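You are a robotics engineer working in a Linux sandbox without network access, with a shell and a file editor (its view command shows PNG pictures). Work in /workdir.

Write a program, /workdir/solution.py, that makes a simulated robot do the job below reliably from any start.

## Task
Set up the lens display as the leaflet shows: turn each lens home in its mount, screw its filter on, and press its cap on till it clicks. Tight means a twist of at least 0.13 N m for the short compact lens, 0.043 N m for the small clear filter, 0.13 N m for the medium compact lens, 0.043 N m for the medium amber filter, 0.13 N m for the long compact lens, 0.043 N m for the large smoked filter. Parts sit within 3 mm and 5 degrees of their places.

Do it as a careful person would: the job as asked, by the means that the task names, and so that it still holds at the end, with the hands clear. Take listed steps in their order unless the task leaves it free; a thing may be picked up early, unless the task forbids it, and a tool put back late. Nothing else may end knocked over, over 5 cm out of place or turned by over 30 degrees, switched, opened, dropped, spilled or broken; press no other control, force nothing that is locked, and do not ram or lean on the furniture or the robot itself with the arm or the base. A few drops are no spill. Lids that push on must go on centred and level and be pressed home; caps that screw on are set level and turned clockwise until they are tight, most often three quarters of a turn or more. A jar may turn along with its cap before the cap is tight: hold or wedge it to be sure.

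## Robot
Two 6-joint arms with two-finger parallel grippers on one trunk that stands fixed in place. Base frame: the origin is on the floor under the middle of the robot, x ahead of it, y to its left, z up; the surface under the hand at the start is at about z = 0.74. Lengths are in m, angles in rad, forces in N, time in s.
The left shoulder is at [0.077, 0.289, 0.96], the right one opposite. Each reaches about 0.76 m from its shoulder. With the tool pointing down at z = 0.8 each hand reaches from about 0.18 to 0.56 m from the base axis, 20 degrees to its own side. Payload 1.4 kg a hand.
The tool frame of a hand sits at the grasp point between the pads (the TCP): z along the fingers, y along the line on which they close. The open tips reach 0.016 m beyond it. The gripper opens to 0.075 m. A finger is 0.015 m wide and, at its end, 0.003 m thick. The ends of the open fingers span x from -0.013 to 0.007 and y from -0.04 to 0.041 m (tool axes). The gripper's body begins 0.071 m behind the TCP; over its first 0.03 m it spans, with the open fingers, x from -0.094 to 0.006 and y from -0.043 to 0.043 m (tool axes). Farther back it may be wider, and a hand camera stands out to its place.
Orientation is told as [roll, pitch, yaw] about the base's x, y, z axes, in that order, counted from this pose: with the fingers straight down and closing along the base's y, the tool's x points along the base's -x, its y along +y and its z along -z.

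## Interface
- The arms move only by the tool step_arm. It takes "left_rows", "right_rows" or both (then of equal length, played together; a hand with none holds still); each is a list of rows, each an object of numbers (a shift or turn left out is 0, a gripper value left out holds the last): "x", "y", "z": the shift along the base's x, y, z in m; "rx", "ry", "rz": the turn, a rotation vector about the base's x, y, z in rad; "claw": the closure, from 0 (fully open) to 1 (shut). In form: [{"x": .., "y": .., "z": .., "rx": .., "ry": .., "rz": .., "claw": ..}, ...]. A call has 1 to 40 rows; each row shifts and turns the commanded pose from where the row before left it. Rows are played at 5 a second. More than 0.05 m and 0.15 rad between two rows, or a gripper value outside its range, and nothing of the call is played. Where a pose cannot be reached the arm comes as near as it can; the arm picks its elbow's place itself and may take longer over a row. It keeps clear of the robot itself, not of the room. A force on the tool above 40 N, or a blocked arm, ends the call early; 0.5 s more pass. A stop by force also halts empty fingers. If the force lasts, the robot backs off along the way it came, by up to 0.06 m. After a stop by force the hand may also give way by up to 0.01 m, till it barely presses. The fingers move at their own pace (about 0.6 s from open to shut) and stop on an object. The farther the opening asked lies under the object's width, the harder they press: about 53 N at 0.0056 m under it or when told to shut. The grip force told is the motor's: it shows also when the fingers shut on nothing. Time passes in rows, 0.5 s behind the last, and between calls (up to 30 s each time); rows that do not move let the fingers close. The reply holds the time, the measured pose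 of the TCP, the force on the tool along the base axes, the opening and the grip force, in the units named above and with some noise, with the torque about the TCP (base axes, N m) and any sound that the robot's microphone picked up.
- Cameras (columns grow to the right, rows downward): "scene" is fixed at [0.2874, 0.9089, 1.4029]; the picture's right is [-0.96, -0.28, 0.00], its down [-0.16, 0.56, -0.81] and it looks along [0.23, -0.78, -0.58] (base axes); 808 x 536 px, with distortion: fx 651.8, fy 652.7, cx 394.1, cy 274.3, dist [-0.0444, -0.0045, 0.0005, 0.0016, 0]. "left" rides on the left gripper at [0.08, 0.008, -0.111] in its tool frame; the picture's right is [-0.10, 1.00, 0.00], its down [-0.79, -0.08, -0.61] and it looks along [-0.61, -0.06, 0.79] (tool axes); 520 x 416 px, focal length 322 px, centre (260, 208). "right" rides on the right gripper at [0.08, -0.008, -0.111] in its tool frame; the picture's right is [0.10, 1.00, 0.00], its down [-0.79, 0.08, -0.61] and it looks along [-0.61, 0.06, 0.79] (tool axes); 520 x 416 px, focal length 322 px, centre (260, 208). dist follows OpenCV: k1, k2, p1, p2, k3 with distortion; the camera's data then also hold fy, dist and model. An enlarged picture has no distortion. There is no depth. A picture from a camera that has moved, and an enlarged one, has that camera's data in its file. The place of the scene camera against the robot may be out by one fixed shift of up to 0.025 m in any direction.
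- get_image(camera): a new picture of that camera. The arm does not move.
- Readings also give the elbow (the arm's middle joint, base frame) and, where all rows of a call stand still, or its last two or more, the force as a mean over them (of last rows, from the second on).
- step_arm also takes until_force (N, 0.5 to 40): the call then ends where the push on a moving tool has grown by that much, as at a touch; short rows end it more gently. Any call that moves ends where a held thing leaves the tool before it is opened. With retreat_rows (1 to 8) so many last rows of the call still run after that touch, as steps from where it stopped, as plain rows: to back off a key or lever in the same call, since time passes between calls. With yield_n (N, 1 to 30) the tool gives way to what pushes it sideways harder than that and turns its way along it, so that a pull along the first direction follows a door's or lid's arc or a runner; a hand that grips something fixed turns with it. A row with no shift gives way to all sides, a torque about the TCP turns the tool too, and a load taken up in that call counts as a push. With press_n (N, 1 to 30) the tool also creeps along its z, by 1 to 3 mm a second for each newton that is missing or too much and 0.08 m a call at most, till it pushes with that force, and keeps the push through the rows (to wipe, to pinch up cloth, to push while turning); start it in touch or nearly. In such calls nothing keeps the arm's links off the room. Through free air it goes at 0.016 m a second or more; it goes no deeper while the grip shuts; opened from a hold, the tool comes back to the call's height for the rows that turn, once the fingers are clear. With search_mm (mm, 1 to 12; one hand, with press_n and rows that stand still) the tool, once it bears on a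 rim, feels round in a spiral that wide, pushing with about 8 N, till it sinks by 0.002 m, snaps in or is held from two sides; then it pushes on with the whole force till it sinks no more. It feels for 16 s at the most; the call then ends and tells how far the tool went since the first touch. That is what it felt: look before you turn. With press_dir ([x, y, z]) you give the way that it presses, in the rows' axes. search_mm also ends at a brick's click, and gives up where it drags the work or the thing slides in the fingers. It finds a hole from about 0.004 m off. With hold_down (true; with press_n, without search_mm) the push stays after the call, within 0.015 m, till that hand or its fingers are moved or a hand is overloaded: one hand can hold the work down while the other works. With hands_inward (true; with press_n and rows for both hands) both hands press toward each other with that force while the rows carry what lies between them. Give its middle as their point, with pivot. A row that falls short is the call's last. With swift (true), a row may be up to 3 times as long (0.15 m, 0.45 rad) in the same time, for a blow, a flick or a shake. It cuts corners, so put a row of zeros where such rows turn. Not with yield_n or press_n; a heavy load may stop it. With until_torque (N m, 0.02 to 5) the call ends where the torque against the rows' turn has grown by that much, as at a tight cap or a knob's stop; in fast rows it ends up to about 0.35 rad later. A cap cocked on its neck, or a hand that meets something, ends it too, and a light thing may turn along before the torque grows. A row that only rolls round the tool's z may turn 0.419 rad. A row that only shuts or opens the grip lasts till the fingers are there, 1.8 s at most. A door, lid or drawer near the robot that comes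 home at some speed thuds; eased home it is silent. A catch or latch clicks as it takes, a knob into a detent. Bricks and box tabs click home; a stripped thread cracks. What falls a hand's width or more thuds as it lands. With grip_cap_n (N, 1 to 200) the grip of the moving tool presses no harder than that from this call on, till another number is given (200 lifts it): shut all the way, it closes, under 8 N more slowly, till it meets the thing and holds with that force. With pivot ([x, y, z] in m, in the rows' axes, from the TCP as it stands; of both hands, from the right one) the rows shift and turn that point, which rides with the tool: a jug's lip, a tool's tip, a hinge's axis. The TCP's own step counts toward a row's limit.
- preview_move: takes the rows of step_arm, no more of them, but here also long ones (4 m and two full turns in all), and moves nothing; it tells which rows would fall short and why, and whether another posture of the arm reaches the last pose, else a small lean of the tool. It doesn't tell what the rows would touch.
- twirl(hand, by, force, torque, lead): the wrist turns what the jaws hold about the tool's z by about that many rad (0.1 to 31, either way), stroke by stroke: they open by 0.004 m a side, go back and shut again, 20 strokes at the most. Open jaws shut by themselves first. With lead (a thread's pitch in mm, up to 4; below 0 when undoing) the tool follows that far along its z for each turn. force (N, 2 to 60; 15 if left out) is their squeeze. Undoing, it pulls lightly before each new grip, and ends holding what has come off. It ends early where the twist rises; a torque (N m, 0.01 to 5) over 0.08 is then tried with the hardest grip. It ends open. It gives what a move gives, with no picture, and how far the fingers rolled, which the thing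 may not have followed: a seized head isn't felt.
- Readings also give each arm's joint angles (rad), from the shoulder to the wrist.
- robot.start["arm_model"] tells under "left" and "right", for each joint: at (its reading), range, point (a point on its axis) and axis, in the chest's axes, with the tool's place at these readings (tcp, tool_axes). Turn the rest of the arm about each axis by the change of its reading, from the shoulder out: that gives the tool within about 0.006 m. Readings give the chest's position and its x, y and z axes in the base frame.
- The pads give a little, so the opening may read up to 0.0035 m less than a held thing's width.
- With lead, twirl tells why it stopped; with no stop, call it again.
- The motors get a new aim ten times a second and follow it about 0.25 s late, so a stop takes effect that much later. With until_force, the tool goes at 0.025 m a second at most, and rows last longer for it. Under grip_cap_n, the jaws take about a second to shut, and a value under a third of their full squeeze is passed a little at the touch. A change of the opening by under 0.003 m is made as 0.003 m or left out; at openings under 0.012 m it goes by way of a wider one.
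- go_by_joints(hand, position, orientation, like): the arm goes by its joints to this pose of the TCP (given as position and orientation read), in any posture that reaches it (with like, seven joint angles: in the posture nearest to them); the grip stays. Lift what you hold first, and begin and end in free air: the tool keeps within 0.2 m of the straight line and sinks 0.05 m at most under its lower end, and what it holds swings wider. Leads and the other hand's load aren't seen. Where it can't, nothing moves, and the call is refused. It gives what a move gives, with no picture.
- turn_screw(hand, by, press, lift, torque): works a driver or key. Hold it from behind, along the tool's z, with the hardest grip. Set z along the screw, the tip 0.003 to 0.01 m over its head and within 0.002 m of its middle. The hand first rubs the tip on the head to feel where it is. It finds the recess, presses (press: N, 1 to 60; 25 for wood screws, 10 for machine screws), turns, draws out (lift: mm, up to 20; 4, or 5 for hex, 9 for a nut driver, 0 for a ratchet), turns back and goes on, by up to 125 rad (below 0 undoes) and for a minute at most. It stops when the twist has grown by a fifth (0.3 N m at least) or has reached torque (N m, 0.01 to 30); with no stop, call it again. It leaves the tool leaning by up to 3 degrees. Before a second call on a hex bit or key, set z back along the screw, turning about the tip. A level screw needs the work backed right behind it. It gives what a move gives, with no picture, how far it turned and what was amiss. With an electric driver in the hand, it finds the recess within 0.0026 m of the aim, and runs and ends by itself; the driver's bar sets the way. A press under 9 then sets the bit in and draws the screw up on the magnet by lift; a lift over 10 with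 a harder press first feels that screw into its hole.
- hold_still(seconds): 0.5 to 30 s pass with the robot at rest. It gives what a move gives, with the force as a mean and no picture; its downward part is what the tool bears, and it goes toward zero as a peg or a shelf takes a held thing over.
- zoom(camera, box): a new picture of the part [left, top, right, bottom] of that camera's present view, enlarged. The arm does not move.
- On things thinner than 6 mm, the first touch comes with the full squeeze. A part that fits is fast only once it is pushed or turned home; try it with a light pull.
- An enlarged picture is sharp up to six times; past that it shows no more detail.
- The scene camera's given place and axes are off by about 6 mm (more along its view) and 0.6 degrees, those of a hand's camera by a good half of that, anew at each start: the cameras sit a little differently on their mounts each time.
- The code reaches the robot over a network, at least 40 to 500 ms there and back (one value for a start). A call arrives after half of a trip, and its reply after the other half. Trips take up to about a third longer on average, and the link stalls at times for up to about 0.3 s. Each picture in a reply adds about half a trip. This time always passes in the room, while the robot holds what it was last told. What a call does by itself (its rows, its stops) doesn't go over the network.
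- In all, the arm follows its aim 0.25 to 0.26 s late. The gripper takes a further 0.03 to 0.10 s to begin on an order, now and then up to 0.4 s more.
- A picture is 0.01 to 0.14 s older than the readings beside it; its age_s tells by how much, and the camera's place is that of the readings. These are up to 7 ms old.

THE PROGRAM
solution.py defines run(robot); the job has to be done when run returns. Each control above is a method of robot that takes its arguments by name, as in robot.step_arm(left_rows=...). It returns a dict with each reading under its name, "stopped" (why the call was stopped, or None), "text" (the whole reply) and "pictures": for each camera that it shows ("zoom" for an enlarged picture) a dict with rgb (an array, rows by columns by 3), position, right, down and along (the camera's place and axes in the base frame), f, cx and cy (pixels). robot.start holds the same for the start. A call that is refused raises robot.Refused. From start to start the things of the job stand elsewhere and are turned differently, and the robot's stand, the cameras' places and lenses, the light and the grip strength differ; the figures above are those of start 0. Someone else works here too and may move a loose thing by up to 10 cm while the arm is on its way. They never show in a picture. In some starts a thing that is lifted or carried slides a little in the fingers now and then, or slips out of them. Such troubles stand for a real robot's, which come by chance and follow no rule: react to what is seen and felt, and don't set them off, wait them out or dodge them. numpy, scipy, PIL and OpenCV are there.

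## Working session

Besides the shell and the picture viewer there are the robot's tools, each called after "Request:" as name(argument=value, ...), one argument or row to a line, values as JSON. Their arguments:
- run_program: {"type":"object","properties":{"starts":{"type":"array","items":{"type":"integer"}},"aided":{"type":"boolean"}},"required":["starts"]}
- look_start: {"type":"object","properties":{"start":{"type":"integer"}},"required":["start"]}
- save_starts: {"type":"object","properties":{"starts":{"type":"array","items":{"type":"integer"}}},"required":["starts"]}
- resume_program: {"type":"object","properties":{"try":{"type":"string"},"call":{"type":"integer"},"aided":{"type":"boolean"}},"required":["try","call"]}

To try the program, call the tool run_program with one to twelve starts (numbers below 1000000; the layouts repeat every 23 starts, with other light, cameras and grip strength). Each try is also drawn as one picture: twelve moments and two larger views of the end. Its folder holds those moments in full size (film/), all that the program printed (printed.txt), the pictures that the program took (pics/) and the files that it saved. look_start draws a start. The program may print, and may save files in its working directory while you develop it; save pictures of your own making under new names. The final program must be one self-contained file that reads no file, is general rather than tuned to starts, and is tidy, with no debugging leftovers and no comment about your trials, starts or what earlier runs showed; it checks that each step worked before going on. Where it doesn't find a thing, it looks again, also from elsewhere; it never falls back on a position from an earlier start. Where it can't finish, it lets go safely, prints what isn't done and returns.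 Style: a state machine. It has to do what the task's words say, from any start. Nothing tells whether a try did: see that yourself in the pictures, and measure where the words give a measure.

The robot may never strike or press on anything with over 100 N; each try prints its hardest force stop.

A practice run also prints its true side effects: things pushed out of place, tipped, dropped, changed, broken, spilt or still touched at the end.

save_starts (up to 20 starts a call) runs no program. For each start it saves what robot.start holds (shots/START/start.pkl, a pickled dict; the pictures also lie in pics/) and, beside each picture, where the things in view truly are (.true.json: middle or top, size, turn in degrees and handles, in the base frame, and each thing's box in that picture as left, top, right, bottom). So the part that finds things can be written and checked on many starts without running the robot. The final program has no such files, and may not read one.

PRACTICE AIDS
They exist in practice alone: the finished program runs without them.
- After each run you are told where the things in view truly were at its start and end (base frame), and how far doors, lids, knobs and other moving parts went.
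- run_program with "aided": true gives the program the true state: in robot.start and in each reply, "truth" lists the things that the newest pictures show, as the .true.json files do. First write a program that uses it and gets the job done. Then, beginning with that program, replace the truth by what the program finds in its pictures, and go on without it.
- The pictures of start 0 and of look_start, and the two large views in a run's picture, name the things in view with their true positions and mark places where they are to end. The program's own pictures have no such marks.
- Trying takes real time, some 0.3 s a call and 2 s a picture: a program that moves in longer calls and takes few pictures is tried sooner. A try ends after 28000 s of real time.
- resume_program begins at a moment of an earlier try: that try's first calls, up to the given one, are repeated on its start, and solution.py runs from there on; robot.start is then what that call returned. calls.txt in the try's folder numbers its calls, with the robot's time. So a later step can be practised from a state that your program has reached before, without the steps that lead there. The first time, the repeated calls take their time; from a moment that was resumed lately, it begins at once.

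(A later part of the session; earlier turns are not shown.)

```bash
cd /workdir/src; cat p1_*.py p2_*.py
```

```text
"""Sets up the lens display: lenses into their mounts, filters screwed on, caps pressed on.

Every part is found with the hand cameras by laying a model of its edges over the pictures. The arms are soft
and their readings a little off, so each grasp and each insertion is corrected by a look from close by.
"""
import itertools
import math
from functools import cached_property

import cv2
import numpy as np
from scipy.optimize import least_squares
from scipy.spatial.transform import Rotation

# ---------------------------------------------------------------------------------------------------------------
# Geometry
# ---------------------------------------------------------------------------------------------------------------

TABLE = 0.74
X, Y, UP = np.eye(3)
DEG = math.pi / 180


def length(v):
    return np.linalg.norm(v, axis=-1)


def unit(v):
    v = np.asarray(v, float)
    return v / np.maximum(length(v), 1e-12)[..., None]


def rot(v):
    """Rotation matrices from rotation vectors."""
    v = np.array(v, float)
    return Rotation.from_rotvec(v.reshape(-1, 3)).as_matrix().reshape(v.shape + (3,))


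def turn(axis, angles):
    return rot(np.multiply.outer(angles, axis))


def rotvec(R):
    return Rotation.from_matrix(R.reshape(-1, 3, 3)).as_rotvec().reshape(R.shape[:-1])


def angle_between(a, b):
    return np.arctan2(length(np.cross(a, b)), (a * b).sum(-1))


def swing(a, b):
    """The rotation vector of the shortest turn from direction a to direction b."""
    normal = np.cross(a, b)
    return (unit(normal) if length(normal) > 1e-9 else X) * angle_between(a, b)


def spokes(count):
    angles = np.arange(count) * 2 * math.pi / count
    return np.stack([np.cos(angles), np.sin(angles), 0 * angles], 1)


def grid(*axes):
    """All combinations of the given values, one flat array for each axis."""
    return [a.ravel() for a in np.meshgrid(*axes, indexing="ij")]


def lack(value, least, plenty):
    """0 where there is plenty, 1 at the least that will do, infinite below that."""
    return np.where(value < least, np.inf, np.clip((plenty - value) / (plenty - least), 0, 1) ** 2)


class Pose:
    """A place and a set of axes, or arrays of them."""

    def __init__(self, p=(0, 0, 0), R=np.eye(3)):
        p, R = np.array(p, float), np.array(R, float)
        count = np.broadcast_shapes(p.shape[:-1], R.shape[:-2])
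        self.p, self.R = np.broadcast_to(p, count + (3,)), np.broadcast_to(R, count + (3, 3))

    def __matmul__(self, other):
        if isinstance(other, Pose):
            return Pose(self.p + (self.R @ other.p[..., None])[..., 0], self.R @ other.R)
        other = np.asarray(other, float)
        if other.ndim == 1:
            return self.p + self.R @ other
        return self.p[..., None, :] + other @ self.R.swapaxes(-1, -2)

    def __getitem__(self, index):
        return Pose(self.p[index], self.R[index])

    @property
    def axis(self):
        return self.R[..., 2]

    def inverse(self):
        back = self.R.swapaxes(-1, -2)
        return Pose(-(back @ self.p[..., None])[..., 0], back)

    def shifted(self, shift):
        return Pose(self.p + shift, self.R)

    def turned(self, vector, about=None):
        about = self.p if about is None else about
        return Pose(about, rot(vector)) @ self.shifted(-about)

    def gap_to(self, other):
        """The shift and the rotation vector that lead from this pose to the other."""
        return np.concatenate([other.p - self.p, rotvec(other.R @ self.R.swapaxes(-1, -2))], -1)

    def moved(self, step):
        return Pose(self.p + step[..., :3], rot(step[..., 3:]) @ self.R)


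def pointing(p, axis):
    return Pose(p, rot(swing(UP, axis)))


# ---------------------------------------------------------------------------------------------------------------
# Arm kinematics
# ---------------------------------------------------------------------------------------------------------------

SIDE = {"left": -1.0, "right": 1.0}
SHOULDER = {hand: np.array([0.06, -0.3 * side, 0.96]) for hand, side in SIDE.items()}
FINGERS_DOWN = np.diag([-1.0, 1.0, -1.0])
HIP, UPPER_ARM, FOREARM, WRIST, ELBOW_ZERO = 0.02, 0.264, 0.25224, 0.0739, 0.2402
FULL_REACH = (UPPER_ARM + FOREARM) * math.cos(0.08)
WRIST_TO_TCP = np.array([0.044, 0, 0.1664])
JOINT_LOW = np.array([-2.583, -1.535, ELBOW_ZERO, -1.535, 0.035, -2.059])
JOINT_HIGH = np.array([3.019, 2.059, 3.054, 1.535, 3.106, 2.059])


def tool_axes(heading, lean):
    """Axes of a tool whose fingers lean from straight down towards the heading."""
    return turn(UP, heading) @ turn(Y, -np.asarray(lean)) @ FINGERS_DOWN


def forward(hand, q):
    side = SIDE[hand]
    heading, upper, fore, wrist = side * q[..., 0], q[..., 1], q[..., 1:3].sum(-1) - ELBOW_ZERO, q[..., 1:4].sum(-1)
    out = HIP + UPPER_ARM * np.sin(upper) + FOREARM * np.sin(fore) + WRIST * np.sin(wrist)
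    rise = UPPER_ARM * np.cos(upper) + FOREARM * np.cos(fore) + WRIST * np.cos(wrist)
    R = (turn(UP, heading) @ turn(Y, wrist - math.pi) @ turn(X, side * (math.pi / 2 - q[..., 4]))
         @ FINGERS_DOWN @ turn(UP, side * q[..., 5]))
    centre = np.stack([out * np.cos(heading), out * np.sin(heading), rise], -1)
    return Pose(SHOULDER[hand] + centre + R @ WRIST_TO_TCP, R)


def inverse(hand, pose, reach=math.inf):
    """Joint angles for the poses, drawn in on the level where upper arm and forearm would span more than `reach`.

    Out of reach, the elbow's angle comes out beyond its straight position.
    """
    side = SIDE[hand]
    centre = pose.p - pose.R @ WRIST_TO_TCP - SHOULDER[hand]
    heading = np.arctan2(centre[..., 1], centre[..., 0])
    local = turn(UP, -heading) @ pose.R
    sway = np.arcsin(np.clip(local[..., 1, 2], -1, 1))
    wrist = np.arctan2(local[..., 0, 2], local[..., 2, 2]) % (2 * math.pi)
    roll = (turn(Y, wrist - math.pi) @ turn(X, sway) @ FINGERS_DOWN).swapaxes(-1, -2) @ local
    out, rise = length(centre[..., :2]) - HIP - WRIST * np.sin(wrist), centre[..., 2] - WRIST * np.cos(wrist)
    out = np.minimum(out, np.sqrt(np.maximum(reach ** 2 - rise ** 2, 0)))
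    cosine = (out ** 2 + rise ** 2 - UPPER_ARM ** 2 - FOREARM ** 2) / (2 * UPPER_ARM * FOREARM)
    bend = np.arccos(np.clip(cosine, -1, 1))
    upper = np.arctan2(out, rise) - np.arctan2(FOREARM * np.sin(bend), UPPER_ARM + FOREARM * np.cos(bend))
    elbow = bend + ELBOW_ZERO - np.maximum(cosine - 1, 0)
    return np.stack([side * heading, upper, elbow, wrist - upper - elbow, math.pi / 2 - side * sway,
                     side * np.arctan2(roll[..., 1, 0], roll[..., 0, 0])], -1)


def jacobian(hand, q):
    q = np.asarray(q)[..., None, :]
    return forward(hand, q).gap_to(forward(hand, q + 1e-5 * np.eye(6))).swapaxes(-1, -2) / 1e-5


# ---------------------------------------------------------------------------------------------------------------
# Pictures and edge models
# ---------------------------------------------------------------------------------------------------------------

SPOKES = spokes(72)


def camera_of(picture):
    u, _, v = np.linalg.svd(np.stack([picture["right"], picture["down"], picture["along"]], 1))
    return Pose(picture["position"], u @ v)


def white_of(rgb):
    """The colour of the bare table top, which fills the brighter part of a picture."""
    pixels = rgb[::4, ::4].reshape(-1, 3).astype(float)
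    total = pixels.sum(1)
    low, high = np.percentile(total, [65, 92])
    return np.median(pixels[(total >= low) & (total <= high)], 0)


class View:
    """A picture with its camera. `screens` are convex point sets that hide what lies behind them."""

    def __init__(self, picture, camera, white, screens=()):
        self.rgb, self.camera, self.white, self.screens = picture["rgb"], camera, white, screens
        self.f, self.centre = float(picture["f"]), np.array([picture["cx"], picture["cy"]], float)
        self.size = np.array(self.rgb.shape[1::-1])

    @cached_property
    def maps(self):
        r, g, b = cv2.split(cv2.GaussianBlur(self.rgb.astype(np.float32), (0, 0), 0.7) / np.float32(self.white))
        return {"light": (r + g + b) / 3,
                "yellow": np.minimum(r, g) - b - 0.5 * np.abs(r - g),
                "green": 1.5 * (g - np.maximum(r, b)),
                "blue": b - 0.5 * (r + g),
                "amber": 2 * np.minimum(r - g, g - b)}

    @cached_property
    def blind(self):
        mask = np.zeros(self.rgb.shape[:2], np.float32)
        for points in self.screens:
            cv2.fillConvexPoly(mask, cv2.convexHull(np.int32(self.project(points))), 1)
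        return mask

    def tint(self, colour):
        """How strongly each pixel has the colour, from 0 to 1."""
        return np.clip((self.maps[colour] / (self.maps["light"] + 0.08) - 0.2) / 0.3, 0, 1) * (1 - self.blind)

    def project(self, points):
        d = (points - self.camera.p) @ self.camera.R
        return self.centre + self.f * d[..., :2] / np.maximum(d[..., 2:], 1e-3)

    def scale(self, point):
        """Pixels to the metre at this point."""
        return self.f / length(point - self.camera.p)

    def at_height(self, uv, z):
        d = np.append((uv - self.centre) / self.f, 1) @ self.camera.R.T
        return self.camera.p + d * (z - self.camera.p[2]) / min(d[2], -1e-3)

    @staticmethod
    def sample(image, uv):
        flat = np.float32(uv - 0.5).reshape(-1, 2)
        rows = np.concatenate([flat, np.zeros((1024 - len(flat) % 1024, 2), np.float32)]).reshape(-1, 1024, 2)
        values = cv2.remap(image, rows, None, cv2.INTER_LINEAR, borderMode=cv2.BORDER_REPLICATE)
        return values.ravel()[:len(flat)].reshape(uv.shape[:-1])

    def shows(self, uv):
        return ((uv > 2) & (uv < self.size - 2)).all(-1) & (self.sample(self.blind, uv) < 0.5)


def meets(eye, points, pose, cylinders, beyond=False):
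    """Which sight lines from the eye to the points, or beyond, pass through (radius, low, high) cylinders."""
    o, d = pose.inverse() @ eye, (points - eye) @ pose.R
    level = np.maximum(d[:, 0] ** 2 + d[:, 1] ** 2, 1e-12)
    nearest = -(d[:, :2] @ o[:2]) / level
    miss = o[:2] @ o[:2] - nearest ** 2 * level
    climb = np.where(np.abs(d[:, 2]) < 1e-9, 1e-9, d[:, 2])
    hit = np.zeros(len(points), bool)
    for radius, low, high in cylinders:
        half = np.sqrt(np.maximum(radius ** 2 - miss, 0) / level)
        first, second = (low - o[2]) / climb, (high - o[2]) / climb
        enter = np.maximum(nearest - half, np.minimum(first, second))
        leave = np.minimum(nearest + half, np.maximum(first, second))
        hit |= (enter < leave) & (leave > 0) & (beyond | (enter < 0.995))
    return hit


class Edges:
    """Edge points of a model with their tangents; `rise` points to the side where the named map is higher."""

    def __init__(self, points, tangents, rise, channel, silhouette=False):
        self.points, self.tangents, self.rise = np.broadcast_arrays(points, tangents, rise)
        self.channel, self.silhouette = channel, silhouette

    def where(self, keep):
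        return Edges(self.points[keep], self.tangents[keep], self.rise[keep], self.channel, self.silhouette)

    def seen_in(self, view, pose, others):
        """The points that neither the hand nor other things cover, with their pixels and the normals there."""
        points = pose @ self.points
        uv = view.project(points)
        keep = view.shows(uv)
        for other in others:
            wider = [(r + 0.0008, low - 0.0008, high + 0.0008) for r, low, high in other.cylinders]
            keep &= ~meets(view.camera.p, points, other.pose, wider, beyond=self.silhouette)
        along = unit(view.project(points + 1e-4 * self.tangents @ pose.R.T) - uv)
        normal = along[:, ::-1] * [-1, 1]
        normal *= np.where(((view.project(points + 1e-4 * self.rise @ pose.R.T) - uv) * normal).sum(1) < 0, -1, 1)[:, None]
        return self.points[keep], uv[keep], normal[keep]


def circle(radius, z, rise, channel, centre=np.zeros(3)):
    return Edges(centre + SPOKES * radius + UP * z, np.cross(UP, SPOKES), rise, channel)


def facing(eye, radius, z, centre=np.zeros(3)):
    """For each spoke, the cosine between it and the way to the eye."""
    return (unit(eye - centre - SPOKES * radius - UP * z) * SPOKES).sum(1)


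def silhouette(cylinders, eye):
    """The outline of a dark stack of cylinders."""
    points, tangents, outward = [], [], []
    for radius, low, high in cylinders:
        for z, up in ((low, -1.0), (high, 1.0)):
            keep = (facing(eye, radius, z) > 0) != (up * (eye[2] - z) > 0)
            points.append(SPOKES[keep] * radius + UP * z)
            tangents.append(np.cross(UP, SPOKES[keep]))
            outward.append(SPOKES[keep] + UP * up)
        if length(eye[:2]) > radius * 1.05:
            heights = np.arange(low + 0.001, high, 0.002)[:, None]
            for sign in (-1, 1):
                out = turn(UP, sign * math.acos(radius / length(eye[:2]))) @ unit(eye * [1, 1, 0])
                points.append(out * radius + heights * UP)
                tangents.append(0 * heights + UP)
                outward.append(0 * heights + out)
    points, tangents, outward = map(np.concatenate, (points, tangents, outward))
    side = unit(np.cross(tangents, points - eye))
    side *= np.sign((side * outward).sum(1))[:, None]
    free = ~meets(eye, points + side * 0.0002, Pose(), cylinders, beyond=True)
    return Edges(points, tangents, side, "light", silhouette=True).where(free)


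def seek_edges(view, channel, uv, normal, span, scale):
    """Looks for a rising edge within `span` pixels of each point; gives where it is and how clear it is."""
    step = max(0.5, span / 20)
    t = np.arange(-math.ceil(span / step) - 3, math.ceil(span / step) + 4) * step
    beside = np.array([[-1], [0], [1]]) * np.clip(scale * 0.0004, 0.7, 2.0) * (normal[:, ::-1] * [1, -1])[:, None]
    lines = uv[:, None] + t[:, None] * normal[:, None]
    value = view.sample(view.maps[channel], lines[:, :, None] + beside[:, None]).mean(2)
    slope = value[:, 4:] - value[:, :-4]
    contrast = slope / (view.sample(view.maps["light"], lines)[:, 2:-2] + 0.06)
    peak = (slope[:, 1:-1] >= slope[:, :-2]) & (slope[:, 1:-1] > slope[:, 2:]) & (contrast[:, 1:-1] > 0.07)
    strength = np.minimum(contrast, 0.5) * np.sqrt(np.clip(slope, 0, 0.25))
    score = peak * strength[:, 1:-1] * np.exp(-(t[3:-3] / span) ** 2)
    i, k = np.arange(len(uv)), score.argmax(1) + 1
    before, top, after = slope[i, k - 1], slope[i, k], slope[i, k + 1]
    offset = t[k + 2] + step * np.clip(0.5 * (before - after) / np.minimum(before - 2 * top + after, -1e-6), -1, 1)
    return uv + offset[:, None] * normal, (score.max(1) > 0) * np.clip(contrast[i, k] / 0.25, 0, 1.5)


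class Fit:
    """A fitted pose; per map, how many edge points were looked for and how many were found in their places.

    `strength` counts the found points by how clear they are, so that an outline outweighs faint lines.
    """

    def __init__(self, pose):
        self.pose, self.sought, self.found = pose, {}, {}
        self.strength, self.information = 0, np.zeros((6, 6))

    def count(self, channel=None):
        return self.found.get(channel, 0) if channel else sum(self.found.values())

    def share(self, channel=None):
        return self.count(channel) / max(self.sought.get(channel, 0) if channel else sum(self.sought.values()), 1)


def fit_pose(views, shape, pose, reaches, spread, others=(), prior=None):
    """Moves the shape till its edges lie on those of the views; `spread` is how far it may stray from the prior."""
    prior = pose if prior is None else prior
    stiffness = np.diag(1 / np.square(spread)) if np.ndim(spread) == 1 else np.linalg.inv(spread)
    fit = Fit(pose)
    for reach in reaches:
        hits = []
        for view in views:
            scale = view.scale(pose.p)
            for edges in shape.edges(pose.inverse() @ view.camera.p):
                points, uv, normal = edges.seen_in(view, pose, others)
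                if len(points):
                    uv, clarity = seek_edges(view, edges.channel, uv, normal, max(reach * scale, 1.5), scale)
                    hits.append((view, edges.channel, points, uv, normal, clarity, scale))
        for _ in range(4):
            fit, pull = Fit(pose), np.zeros(6)
            turns = np.eye(3) - shape.is_round * np.outer(pose.axis, pose.axis)
            for view, channel, points, uv, normal, clarity, scale in hits:
                points = pose @ points
                d = (points - view.camera.p) @ view.camera.R
                error = ((uv - view.project(points)) * normal).sum(1)
                push = np.column_stack([normal, -(normal * d[:, :2]).sum(1) / d[:, 2]]) * view.f / d[:, 2:]
                push = push @ view.camera.R.T
                J = np.column_stack([push, np.cross(points - pose.p, push) @ turns])
                weight = np.minimum(clarity, 1) / (0.64 + (0.0003 * scale) ** 2)
                weight /= (1 + (error / max(0.3 * reach * scale, 0.5)) ** 2) ** 2
                fit.information += (J * weight[:, None]).T @ J
                pull += J.T @ (weight * error)
                good = (clarity > 0) & (np.abs(error) < max(0.0004 * scale, 0.8))
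                fit.strength += (clarity[good] ** 2).sum()
                fit.sought[channel] = fit.sought.get(channel, 0) + len(good)
                fit.found[channel] = fit.found.get(channel, 0) + int(good.sum())
            fit.pose = pose = pose.moved(np.linalg.solve(fit.information + stiffness, pull + stiffness @ pose.gap_to(prior)))
    return fit


def slide(view, shape, pose, reach, others=()):
    """Shifts the shape across the picture by up to `reach` metres; gives the best match and its pose."""
    scale = view.scale(pose.p)
    step = max(1.0, scale * max(0.0008, reach / 16))
    offsets = np.arange(-round(reach * scale / step), round(reach * scale / step) + 1) * step
    shifts = np.stack(grid(offsets, offsets), 1)
    score, count = np.zeros(len(shifts)), 0
    for edges in shape.edges(pose.inverse() @ view.camera.p):
        _, uv, normal = edges.where(slice(None, None, 2)).seen_in(view, pose, others)
        high, low = (shifts[:, None] + uv + sign * step * normal for sign in (1, -1))
        rise = view.sample(view.maps[edges.channel], high) - view.sample(view.maps[edges.channel], low)
        level = view.sample(view.maps["light"], high) + 0.08
        score += (np.clip(rise / level, -0.15, 0.4) * (view.sample(view.blind, high) < 0.5)).sum(1)
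        count += len(uv)
    best = score.argmax()
    depth = (pose.p - view.camera.p) @ view.camera.axis
    return score[best] / max(count, 20), pose.shifted(view.camera.R[:, :2] @ shifts[best] * depth / view.f)
```

```bash
cd /workdir/src; cat p3_*.py p4_*.py
```

```text
# ---------------------------------------------------------------------------------------------------------------
# The things of the job
# ---------------------------------------------------------------------------------------------------------------

def cylinder_distance(points, radius, low, high):
    out = length(points[..., :2]) - radius
    over = np.abs(points[..., 2] - (low + high) / 2) - (high - low) / 2
    return np.hypot(np.maximum(out, 0), np.maximum(over, 0)) + np.minimum(np.maximum(out, over), 0)


class Solid:
    """A thing that the hand must keep clear of."""

    @staticmethod
    def penalty(fingers, body):
        """The cost of coming this near with the fingers and with the rest of the hand."""
        return lack(fingers, 0.003, 0.012) + lack(body, 0.006, 0.03)


class Part(Solid):
    """A round part. Its origin is the middle of its front face and its z points out of that face."""
    is_round = True

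    def __init__(self, name, radius, height, weight, cylinders):
        self.name, self.radius, self.height, self.weight, self.cylinders = name, radius, height, weight, cylinders
        self.pose = None
        self.base = self.rider = None
        self.lifted = self.seated = self.done = False
        self.turned = 0

    @property
    def middle(self):
        return self.pose @ (UP * -self.height / 2)

    def distance(self, points):
        return cylinder_distance((points - self.pose.p) @ self.pose.R, self.radius, -self.height, 0)

    def lens(self):
        """The lens that this part is, or belongs on."""
        return self.base.lens() if isinstance(self.base, Part) else self

    def riders(self):
        """The parts that sit on this one."""
        return [self.rider, *self.rider.riders()] if self.rider and self.rider.seated else []

    def hull(self):
        """Points on the rims of the part, in its own frame."""
        (barrel, shoulder, _), (foot, _, _) = self.cylinders[-2:]
        return np.concatenate([spokes(10) * r + UP * z for r, z in ((self.radius, 0), (barrel, shoulder), (foot, -self.height))])

    def resting_height(self, axis):
        """Height of the origin when the part stands on the table with its axis this way."""
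        return TABLE + max(r * length(axis[:2]) - z * axis[2] for r, low, high in self.cylinders for z in (low, high))

    @staticmethod
    def grip(heading, lean, depth):
        """Tool poses in the part's frame. `depth` behind the front face lies the middle of the pads or, in a
        shallow grip, the lowest corner of the fingertips."""
        heading, lean, depth = np.broadcast_arrays(heading, lean, depth)
        shallow, R = depth < 0.0085, tool_axes(heading, lean)
        x = -0.002 + shallow * 0.005 * np.minimum(lean / (35 * DEG), 1)
        pad = np.stack([x, 0 * x, np.where(shallow, Fingers.TIP, 0.005)], -1)
        height = shallow * (0.0065 - x) * np.sin(lean) - depth
        return Pose(np.multiply.outer(height, UP) - (R @ pad[..., None])[..., 0], R)


class Lens(Part):
    BAND = (-0.00695, -0.00195)
    entry, slack, proud, least_turn, most_turn, twist = 0.006, 0, 0.003, 25 * DEG, 200 * DEG, 0.17

    def __init__(self, name, radius, height, colour):
        knurl, rear = -(height - 0.006) / 2, 0.0078 - height
        self.barrel = [(radius - 0.0011, self.BAND[1], 0), (radius, *self.BAND),
                       (radius, knurl, self.BAND[0]), (radius - 0.0007, rear, knurl)]
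        super().__init__(name, radius, height, 25 * height, self.barrel + [(0.017, -height, rear)])
        self.colour, self.bite = colour, min(height / 3, 0.02)

    def edges(self, eye):
        band = [circle(self.radius + out, z, UP * up, self.colour).where(facing(eye, self.radius, z) > 0.12)
                for z, out, up in zip(self.BAND, (0.0001, -0.0005), (1, -1))]
        cylinders, top = list(self.cylinders), 0
        for disc in self.riders():
            top += disc.rise + disc.slack
            cylinders += [(r, low + top, high + top) for r, low, high in disc.cylinders[:-1]]
        outline = silhouette(cylinders, eye)
        mirrors_table = not self.lifted and length(eye) < 0.2 and unit(eye)[2] > 0.7
        lowest = self.BAND[0] - 0.001 if mirrors_table else -self.height
        edges = band + [outline.where((length(outline.points[:, :2]) > 0.02) & (outline.points[:, 2] > lowest))]
        if self.seated:
            deck = Rail.DECK - Rail.FLOOR - self.height
            ring = circle(Rail.RING, deck, -SPOKES, self.colour)
            solid = [(r + 0.0004, low, high) for r, low, high in cylinders + [(Rail.COLLAR, deck, deck + 0.008)]]
            edges.append(ring.where(~meets(eye, ring.points, Pose(), solid)))
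        return edges

    def seat(self):
        """Where the lens belongs, on its rail."""
        return self.base.mount(self.colour).shifted(UP * self.height)

    def matches(self, fit):
        return (fit.share() > (0.4 if self.lifted else 0.5) and fit.count() > 45
                and fit.count(self.colour) >= 0.4 * fit.sought.get(self.colour, 0) - 4)


class Disc(Part):
    """A filter or a cap: a thin ring to grip, with a thread or a plug under it."""

    def __init__(self, name, radius, ring, plug, bevel):
        face = [(radius - bevel, -bevel, 0)] if bevel else []
        super().__init__(name, radius, ring + plug, 0.1,
                         face + [(radius, -ring, -bevel), (radius - 0.002, -ring - plug, -ring)])
        self.entry = plug

    def edges(self, eye):
        return [silhouette(self.cylinders, eye)]

    def seat(self):
        """Where the disc belongs: `rise` above the front of its base."""
        return Pose(self.base.pose.p + UP * self.rise)

    def matches(self, fit):
        return fit.share() > 0.45 and fit.count() > 22


class Filter(Disc):
    rise, bite, proud, least_turn, most_turn, twist = 0.008, 0.005, 0.003, 270 * DEG, 1250 * DEG, 0.1

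    def __init__(self, name, radius, glass):
        super().__init__(name, radius, 0.0073, 0.0022, 0)
        self.glass = glass
        self.bores = [(radius - 0.0018, 0), (radius - 0.00365, -0.0032), (radius - 0.00365, -self.height)]

    @property
    def slack(self):
        """How far it stands proud before it is screwed down."""
        return 0 if self.done else 0.0013

    def edges(self, eye):
        """The outline and, where light from the table comes through the glass, the edge of that bright window."""
        edges = super().edges(eye)
        on_lens = self.pose is not None and self.pose.p[2] > TABLE + 0.04 and (self.seated or not self.lifted)
        if self.glass != "smoked" and not on_lens and eye[2] > 0.01:
            for radius, z in self.bores:
                rim = circle(radius, z, -SPOKES, "amber" if self.glass == "amber" else "light")
                open_view = [length((eye + (rim.points - eye) * (level - eye[2]) / (z - eye[2]))[:, :2]) < bore
                             for bore, level in self.bores if level != z]
                edges.append(rim.where(np.all(open_view, 0)))
        return edges


class Cap(Disc):
    rise, bite, slack, proud = 0.007, 0.0045, 0, 0.0045

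    def __init__(self, name, radius):
        super().__init__(name, radius, 0.007, 0.002, 0.001)


class Rail(Solid):
    """Three mounts in a row. The origin is on the table under the middle one and x runs along the row."""
    name = "lens display rail"
    SPACING, DECK, FLOOR, TOP = 0.0929, 0.0156, 0.018, 0.0232
    RING, COLLAR, BORE = 0.0292, 0.0242, 0.0188
    HALF_SIZE = np.array([0.145, 0.056, DECK])
    cylinders, is_round = (), False

    def __init__(self):
        self.pose, self.colours = None, ()

    def centre(self, colour):
        return X * self.SPACING * (self.colours.index(colour) - 1)

    def mount(self, colour):
        return Pose(self.pose @ (self.centre(colour) + UP * self.FLOOR))

    def edges(self, eye):
        edges = []
        for colour in self.colours:
            centre = self.centre(colour)
            ring = circle(self.RING, self.DECK, -SPOKES, colour, centre)
            open_view = ~meets(eye, ring.points, Pose(centre), [(self.COLLAR + 0.0015, self.DECK, self.TOP)])
            near = facing(eye, self.COLLAR, self.TOP, centre) > 0
            edges += [ring.where(open_view),
                      circle(self.COLLAR, self.TOP, SPOKES, colour, centre).where(open_view),
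                      circle(self.BORE, self.TOP, SPOKES, "light", centre).where(near)]
        return edges

    def distance(self, points):
        points = np.abs((points - self.pose.p) @ self.pose.R)
        beyond = points - self.HALF_SIZE
        from_mount = points - np.multiply.outer(points[..., 0] > self.SPACING / 2, X * self.SPACING)
        return np.minimum(length(np.maximum(beyond, 0)) + np.minimum(beyond.max(-1), 0),
                          cylinder_distance(from_mount, self.COLLAR, 0, self.TOP))

    def matches(self, fit):
        return fit.share() > 0.45 and max(fit.count(colour) for colour in self.colours) > 20


def make_things():
    """The rail, and the parts in the leaflet's order."""
    rail = Rail()
    lenses = [Lens("short lens", 0.025, 0.040, "yellow"), Lens("medium lens", 0.027, 0.054, "green"),
              Lens("long lens", 0.029, 0.078, "blue")]
    filters = [Filter("clear filter", 0.0208, "clear"), Filter("amber filter", 0.0243, "amber"),
               Filter("smoked filter", 0.0273, "smoked")]
    caps = [Cap("small cap", 0.0212), Cap("medium cap", 0.0247), Cap("large cap", 0.0277)]
    for lens, glass, cap in zip(lenses, filters, caps):
        lens.base, glass.base, cap.base = rail, lens, glass
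        lens.rider, glass.rider = glass, cap
    return rail, lenses + filters + caps


class Bore:
    """The dark hole of a mount, against which a lens's outline does not show."""
    cylinders = [(Rail.BORE + 0.0005, 0.005, 0.0055)]

    def __init__(self, pose):
        self.pose = pose


class Table:
    @staticmethod
    def distance(points):
        return points[..., 2] - TABLE

    @staticmethod
    def penalty(fingers, body):
        return lack(fingers, 0.001, 0.003) + 2 * lack(body, 0.01, 0.045)


class Leaflet:
    """The leaning wall that stands for the leaflet at the back of the table."""

    @staticmethod
    def distance(points):
        return np.maximum(0.65 + 0.4 * (points[..., 2] - TABLE) - points[..., 0], np.abs(points[..., 1] - 0.15) - 0.25)

    @staticmethod
    def penalty(fingers, body):
        return 20 * np.maximum(-body, 0)


class Stand(Solid):
    """The plate that carries the arms. It overhangs the near edge of the table."""

    @staticmethod
    def distance(points):
        beyond = np.abs(points - [0.05, 0, 0.868]) - [0.13, 0.455, 0.027]
        return length(np.maximum(beyond, 0)) + np.minimum(beyond.max(-1), 0)


ROOM = (Table, Leaflet, Stand)


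class Fingers:
    """The gripper in its tool frame at a given opening."""
    TIP, is_round = 0.016, False
    FRONT = np.array([[0.0065, 0.0032, 0.014], [0.0065, 0.0043, 0.008], [0.0065, 0.0057, 0], [0.0065, 0.0073, -0.008],
                      [0.0065, 0.0093, -0.016], [0.0065, 0.0154, -0.03], [0.0065, 0.0227, -0.045],
                      [0.0065, 0.034, -0.066]])
    BACK = np.array([[-0.0065, 0, 0.0135], [-0.0188, 0.0001, 0], [-0.0325, 0.0011, -0.015], [-0.0459, 0.002, -0.03],
                     [-0.078, 0.003, -0.066]])
    END = np.array([[-0.004, 0.0003, TIP], [0.004, 0.0003, TIP], [0.0065, 0.001, TIP], [0.0065, 0.002, TIP]])

    def __init__(self, gap):
        self.gap = gap

    def placed(self, points, side):
        return (points + Y * self.gap / 2) * [1, side, 1]

    def edges(self, eye):
        edges = []
        for side in (-1, 1):
            for corners, count, rise in ((self.FRONT[:6], 40, Y * side), (self.BACK[:4], 30, -Y * side),
                                         (self.END[:2], 8, -Y * side), (self.END[2:], 6, UP)):
                along = np.concatenate([[0], np.cumsum(length(np.diff(corners, axis=0)))])
                points = np.stack([np.interp(np.linspace(0, along[-1], count), along, c) for c in corners.T], 1)
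                points = self.placed(points, side)
                edges.append(Edges(points, unit(np.gradient(points, axis=0)), rise, "light"))
        return edges

    def screens(self, margin):
        """Convex point sets that cover the gripper as its camera sees it."""
        tip = np.concatenate([self.END, self.FRONT[:5], self.BACK[:3], self.FRONT[4:5] * [1, 0, 1]])
        root = np.concatenate([self.FRONT[4:], self.BACK[2:], self.FRONT[4:] * [1, 0, 1]])
        body = np.stack(grid([-0.094, 0.008], [-0.06, 0.06], [-0.085, -0.062]), 1)
        pad = np.concatenate([np.eye(3), -np.eye(3)])[:, None] * margin
        return [(points + pad).reshape(-1, 3)
                for points in [body] + [self.placed(piece, side) for piece in (tip, root) for side in (-1, 1)]]

    def points(self):
        """Points on the fingers' edges."""
        corners = np.concatenate([self.END[[0, 3]], self.FRONT[[2, 4, 5, 6, 7]], self.BACK[1:]])
        return np.concatenate([self.placed(corners, side) for side in (-1, 1)])


# ---------------------------------------------------------------------------------------------------------------
# Finding things whose place is not known
# ---------------------------------------------------------------------------------------------------------------

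WORK_AREA = ((0.16, 0.88), (-0.7, 0.95))
COLOURS = ("yellow", "green", "blue")
LEVEL = (0.01, 0.01, 0.006, 0.02, 0.02, 0.1)
LOOSE = (0.015, 0.015, 0.008, 0.2, 0.2, 0.2)


def in_work_area(point):
    return all(low < value < high for value, (low, high) in zip(point, WORK_AREA))


def plan_view(view, z, step):
    """A level grid of points over the work area at this height, with their pixels and whether these show."""
    xs, ys = (np.arange(low, high, step) for low, high in WORK_AREA)
    points = np.stack(grid(xs, ys, [z]), 1).reshape(len(xs), len(ys), 3)
    uv = view.project(points)
    return points, uv, view.shows(uv)


def peaks(score, floor, apart, count):
    """Indices of the highest local maxima of a map."""
    score = np.float32(score)
    where = np.argwhere((score >= cv2.dilate(score, np.ones((apart, apart), np.uint8))) & (score > floor))
    return sorted(map(tuple, where), key=lambda index: -score[index])[:count]


def find_rail(view, rail):
    """Looks for coloured rings at the mounts' spacing. Gives a fit and the order of the colours, or None."""
    step = 0.002
    points, uv, shown = plan_view(view, TABLE + rail.DECK + 0.002, step)
    radius = np.hypot(*np.mgrid[-21:22, -21:22]) * step
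    on, off = (radius > 0.023) & (radius < 0.031), (radius < 0.016) | ((radius > 0.036) & (radius < 0.042))
    rings = {}
    for colour in COLOURS:
        score = cv2.filter2D(view.sample(view.tint(colour), uv) * shown, -1, on / on.sum() - 2 * off / off.sum())
        rings[colour] = [points[index] for index in peaks(score, 0.12, 21, 3)]
    best = None
    for first, second in itertools.combinations(COLOURS, 2):
        third, = set(COLOURS) - {first, second}
        for a, b in itertools.product(rings[first], rings[second]):
            spaces = round(length(b - a) / rail.SPACING)
            if spaces not in (1, 2) or abs(length(b - a) - spaces * rail.SPACING) > 0.012:
                continue
            choices = ([((first, third, second), (a + b) / 2)] if spaces == 2 else
                       [((first, second, third), b), ((third, first, second), a)])
            for colours, middle in choices:
                trial = Rail()
                trial.colours = colours
                pose = Pose([*middle[:2], TABLE], turn(UP, math.atan2(*(b - a)[1::-1])))
                fit = fit_pose([view], trial, pose, (0.004, 0.003, 0.002, 0.001), LEVEL)
                counts = sorted(fit.count(colour) for colour in colours)
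                if trial.matches(fit) and counts[0] > 8 and counts[1] > 20 and (best is None or fit.count() > best[0].count()):
                    best = fit, colours
    return best


def lens_attitudes():
    """Upright, leaning, lying and upside down."""
    return [UP, *(UP * 0.94 + spokes(6) * 0.34), *spokes(24), -UP]


def match_lens(view, lens, pixel, others):
    """The best fit of the lens with the visible arc of its coloured band about this pixel."""
    guesses, ray = [], unit(view.at_height(pixel, TABLE) - view.camera.p)
    for axis in lens_attitudes():
        across = unit(axis * (ray @ axis) - ray)
        arc = across * 0.78 * lens.radius + axis * np.mean(lens.BAND)
        pose = pointing(view.at_height(pixel, lens.resting_height(axis) + arc[2]) - arc, axis)
        guesses.append(slide(view, lens, pose, 0.7 * lens.radius, others))
    fits = []
    for _, pose in sorted(guesses, key=lambda guess: -guess[0])[:4]:
        pose = Pose(view.at_height(view.project(pose.p), lens.resting_height(pose.axis)), pose.R)
        fits.append(fit_pose([view], lens, pose, (0.005, 0.003, 0.002, 0.001), LOOSE, others))
    return max(fits, key=lambda fit: fit.count() * fit.share() + fit.count(lens.colour))


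def band_pixels(view, lens, rail, others):
    """The middles of the patches that have the colour of the lens's band, apart from the mounts."""
    mask = np.uint8(view.tint(lens.colour) > 0.4)
    _, _, stats, middles = cv2.connectedComponentsWithStats(mask)
    pixels = []
    for index in 1 + np.argsort(-stats[1:, cv2.CC_STAT_AREA])[:12]:
        pixel = middles[index] + 0.5
        place = view.at_height(pixel, TABLE + rail.DECK)
        area = stats[index, cv2.CC_STAT_AREA] / view.scale(place) ** 2
        on_mount = rail.pose is not None and length(place - rail.mount(lens.colour).p) < 0.034
        covered = any(meets(view.camera.p, place[None], other.pose, other.cylinders, True)[0] for other in others)
        if in_work_area(view.at_height(pixel, TABLE + 0.04)) and 2e-5 < area < 2e-3 and not on_mount and not covered:
            pixels.append(pixel)
    return pixels[:4]


def face_of(view, disc, pose):
    """What the middle of a disc looks like: its brightness, its amber tint and how much lettering it has."""
    points = np.stack(grid(*[np.arange(-0.016, 0.0161, 0.0005)] * 2, [-0.001]), 1)
    uv = view.project(pose @ points[length(points) < 0.62 * disc.radius])
    uv = uv[view.shows(uv)]
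    if len(uv) < 800:
        return None
    light = view.maps["light"]
    size = 2 * int(0.002 * view.scale(pose.p)) + 3
    marks = cv2.morphologyEx(light, cv2.MORPH_TOPHAT, np.ones((size, size), np.uint8))
    level = np.median(view.sample(light, uv))
    return level, view.sample(view.tint("amber"), uv).mean(), np.percentile(view.sample(marks, uv), 90) / (level + 0.05)


def looks_like(view, disc, pose):
    """Whether the face at this pose is that of this kind of disc; None if too little of it shows."""
    face = face_of(view, disc, pose)
    if face is None:
        return None
    level, amber, lettering = face
    if isinstance(disc, Cap):
        return bool(amber < 0.3 < lettering)
    return bool({"amber": amber > 0.3, "clear": max(amber, lettering) < 0.3 and level > 0.24,
                 "smoked": max(amber, lettering) < 0.3 and level < 0.4}[disc.glass])


def dark_rings(view, radius, z, others):
    """Places where a dark ring of this radius may lie with its top at this height."""
    points, uv, shown = plan_view(view, z, 0.002)
    light = view.maps["light"]
    dark = np.float32((view.sample(light, uv) < 0.6) & shown)
    rim = np.abs(np.hypot(*np.mgrid[-15:16, -15:16]) * 0.002 - radius + 0.002) < 0.001
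    likely = cv2.filter2D(dark, -1, rim / rim.sum()) > 0.6
    centres, out = points[likely][:, None], spokes(32)
    lower = UP * 0.0065 * (((view.camera.p - centres) * out).sum(2, keepdims=True) > 0)
    inner, outer = (view.project(centres + out * (radius + by) - lower) for by in (-0.0015, 0.0018))
    low, high = view.sample(light, inner), view.sample(light, outer)
    score = np.zeros(likely.shape)
    score[likely] = (np.clip((high - low) / (high + 0.05), -0.1, 0.3) * view.shows(outer)).mean(1)
    places = [points[index] for index in peaks(score, 0.09, 11, 14)]
    return [place for place in places
            if not any(meets(view.camera.p, place[None], other.pose, other.cylinders, True)[0] for other in others)]


def find_discs(view, discs, others):
    """Fits for those of the discs that lie face up in the view; of two on one place, the better one."""
    found = []
    for disc in discs:
        for place in dark_rings(view, disc.radius, TABLE + 0.019, others):
            if looks_like(view, disc, Pose(place)):
                pose = slide(view, disc, Pose(place), 0.004, others)[1]
                fit = fit_pose([view], disc, pose, (0.002, 0.0015, 0.001), LEVEL, others)
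                if disc.matches(fit) and looks_like(view, disc, fit.pose):
                    found.append((disc, fit))
    return [(disc, fit) for disc, fit in found
            if not any(length(rival.pose.p - fit.pose.p) < 0.03 and rival.share() > fit.share() for _, rival in found)]


class Clutter:
    """All of the table that the views do not show bare, taken to be as high as the boards that the parts come on.

    `spots` are places well inside the bare stretches, leaving out those of the neighbouring tables.
    """
    STEP, HEIGHT = 0.004, 0.016

    def __init__(self, views):
        bare, marked = False, False
        for view in views:
            points, uv, shown = plan_view(view, TABLE, self.STEP)
            shown &= (view.sample(cv2.dilate(view.blind, np.ones((11, 11))), uv) < 0.5) & (view.scale(points) > 550)
            light = view.maps["light"]
            contrast = cv2.morphologyEx(light, cv2.MORPH_GRADIENT, np.ones((5, 5))) / (light + 0.1)
            bare |= shown & (view.sample(light, uv) > 0.6)
            marked |= shown & (view.sample(contrast, uv) > 0.25)
        stretches = cv2.connectedComponents(np.uint8(bare & ~marked), connectivity=4)[1]
        own = (stretches > 0) & np.isin(stretches, stretches[np.abs(points[..., 1]) < 0.4])
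        self.corner = points[0, 0, :2]
        self.room = cv2.distanceTransform(np.pad(np.uint8(own), 1), cv2.DIST_L2, 5)[1:-1, 1:-1] * self.STEP
        points, room = points[::10, ::10].reshape(-1, 3), self.room[::10, ::10].ravel()
        self.spots = points[(room > 0.055) & (points[:, 0] > 0.26) & (points[:, 0] < 0.59)]

    def distance(self, points):
        cell = np.clip(np.int32((points[..., :2] - self.corner) / self.STEP + 0.5), 0, np.array(self.room.shape) - 1)
        beside, over = self.room[cell[..., 0], cell[..., 1]], points[..., 2] - TABLE - self.HEIGHT
        return np.hypot(beside, np.maximum(over, 0))

    @staticmethod
    def penalty(fingers, body):
        return 2 * np.maximum(1 - body / 0.02, 0)
```

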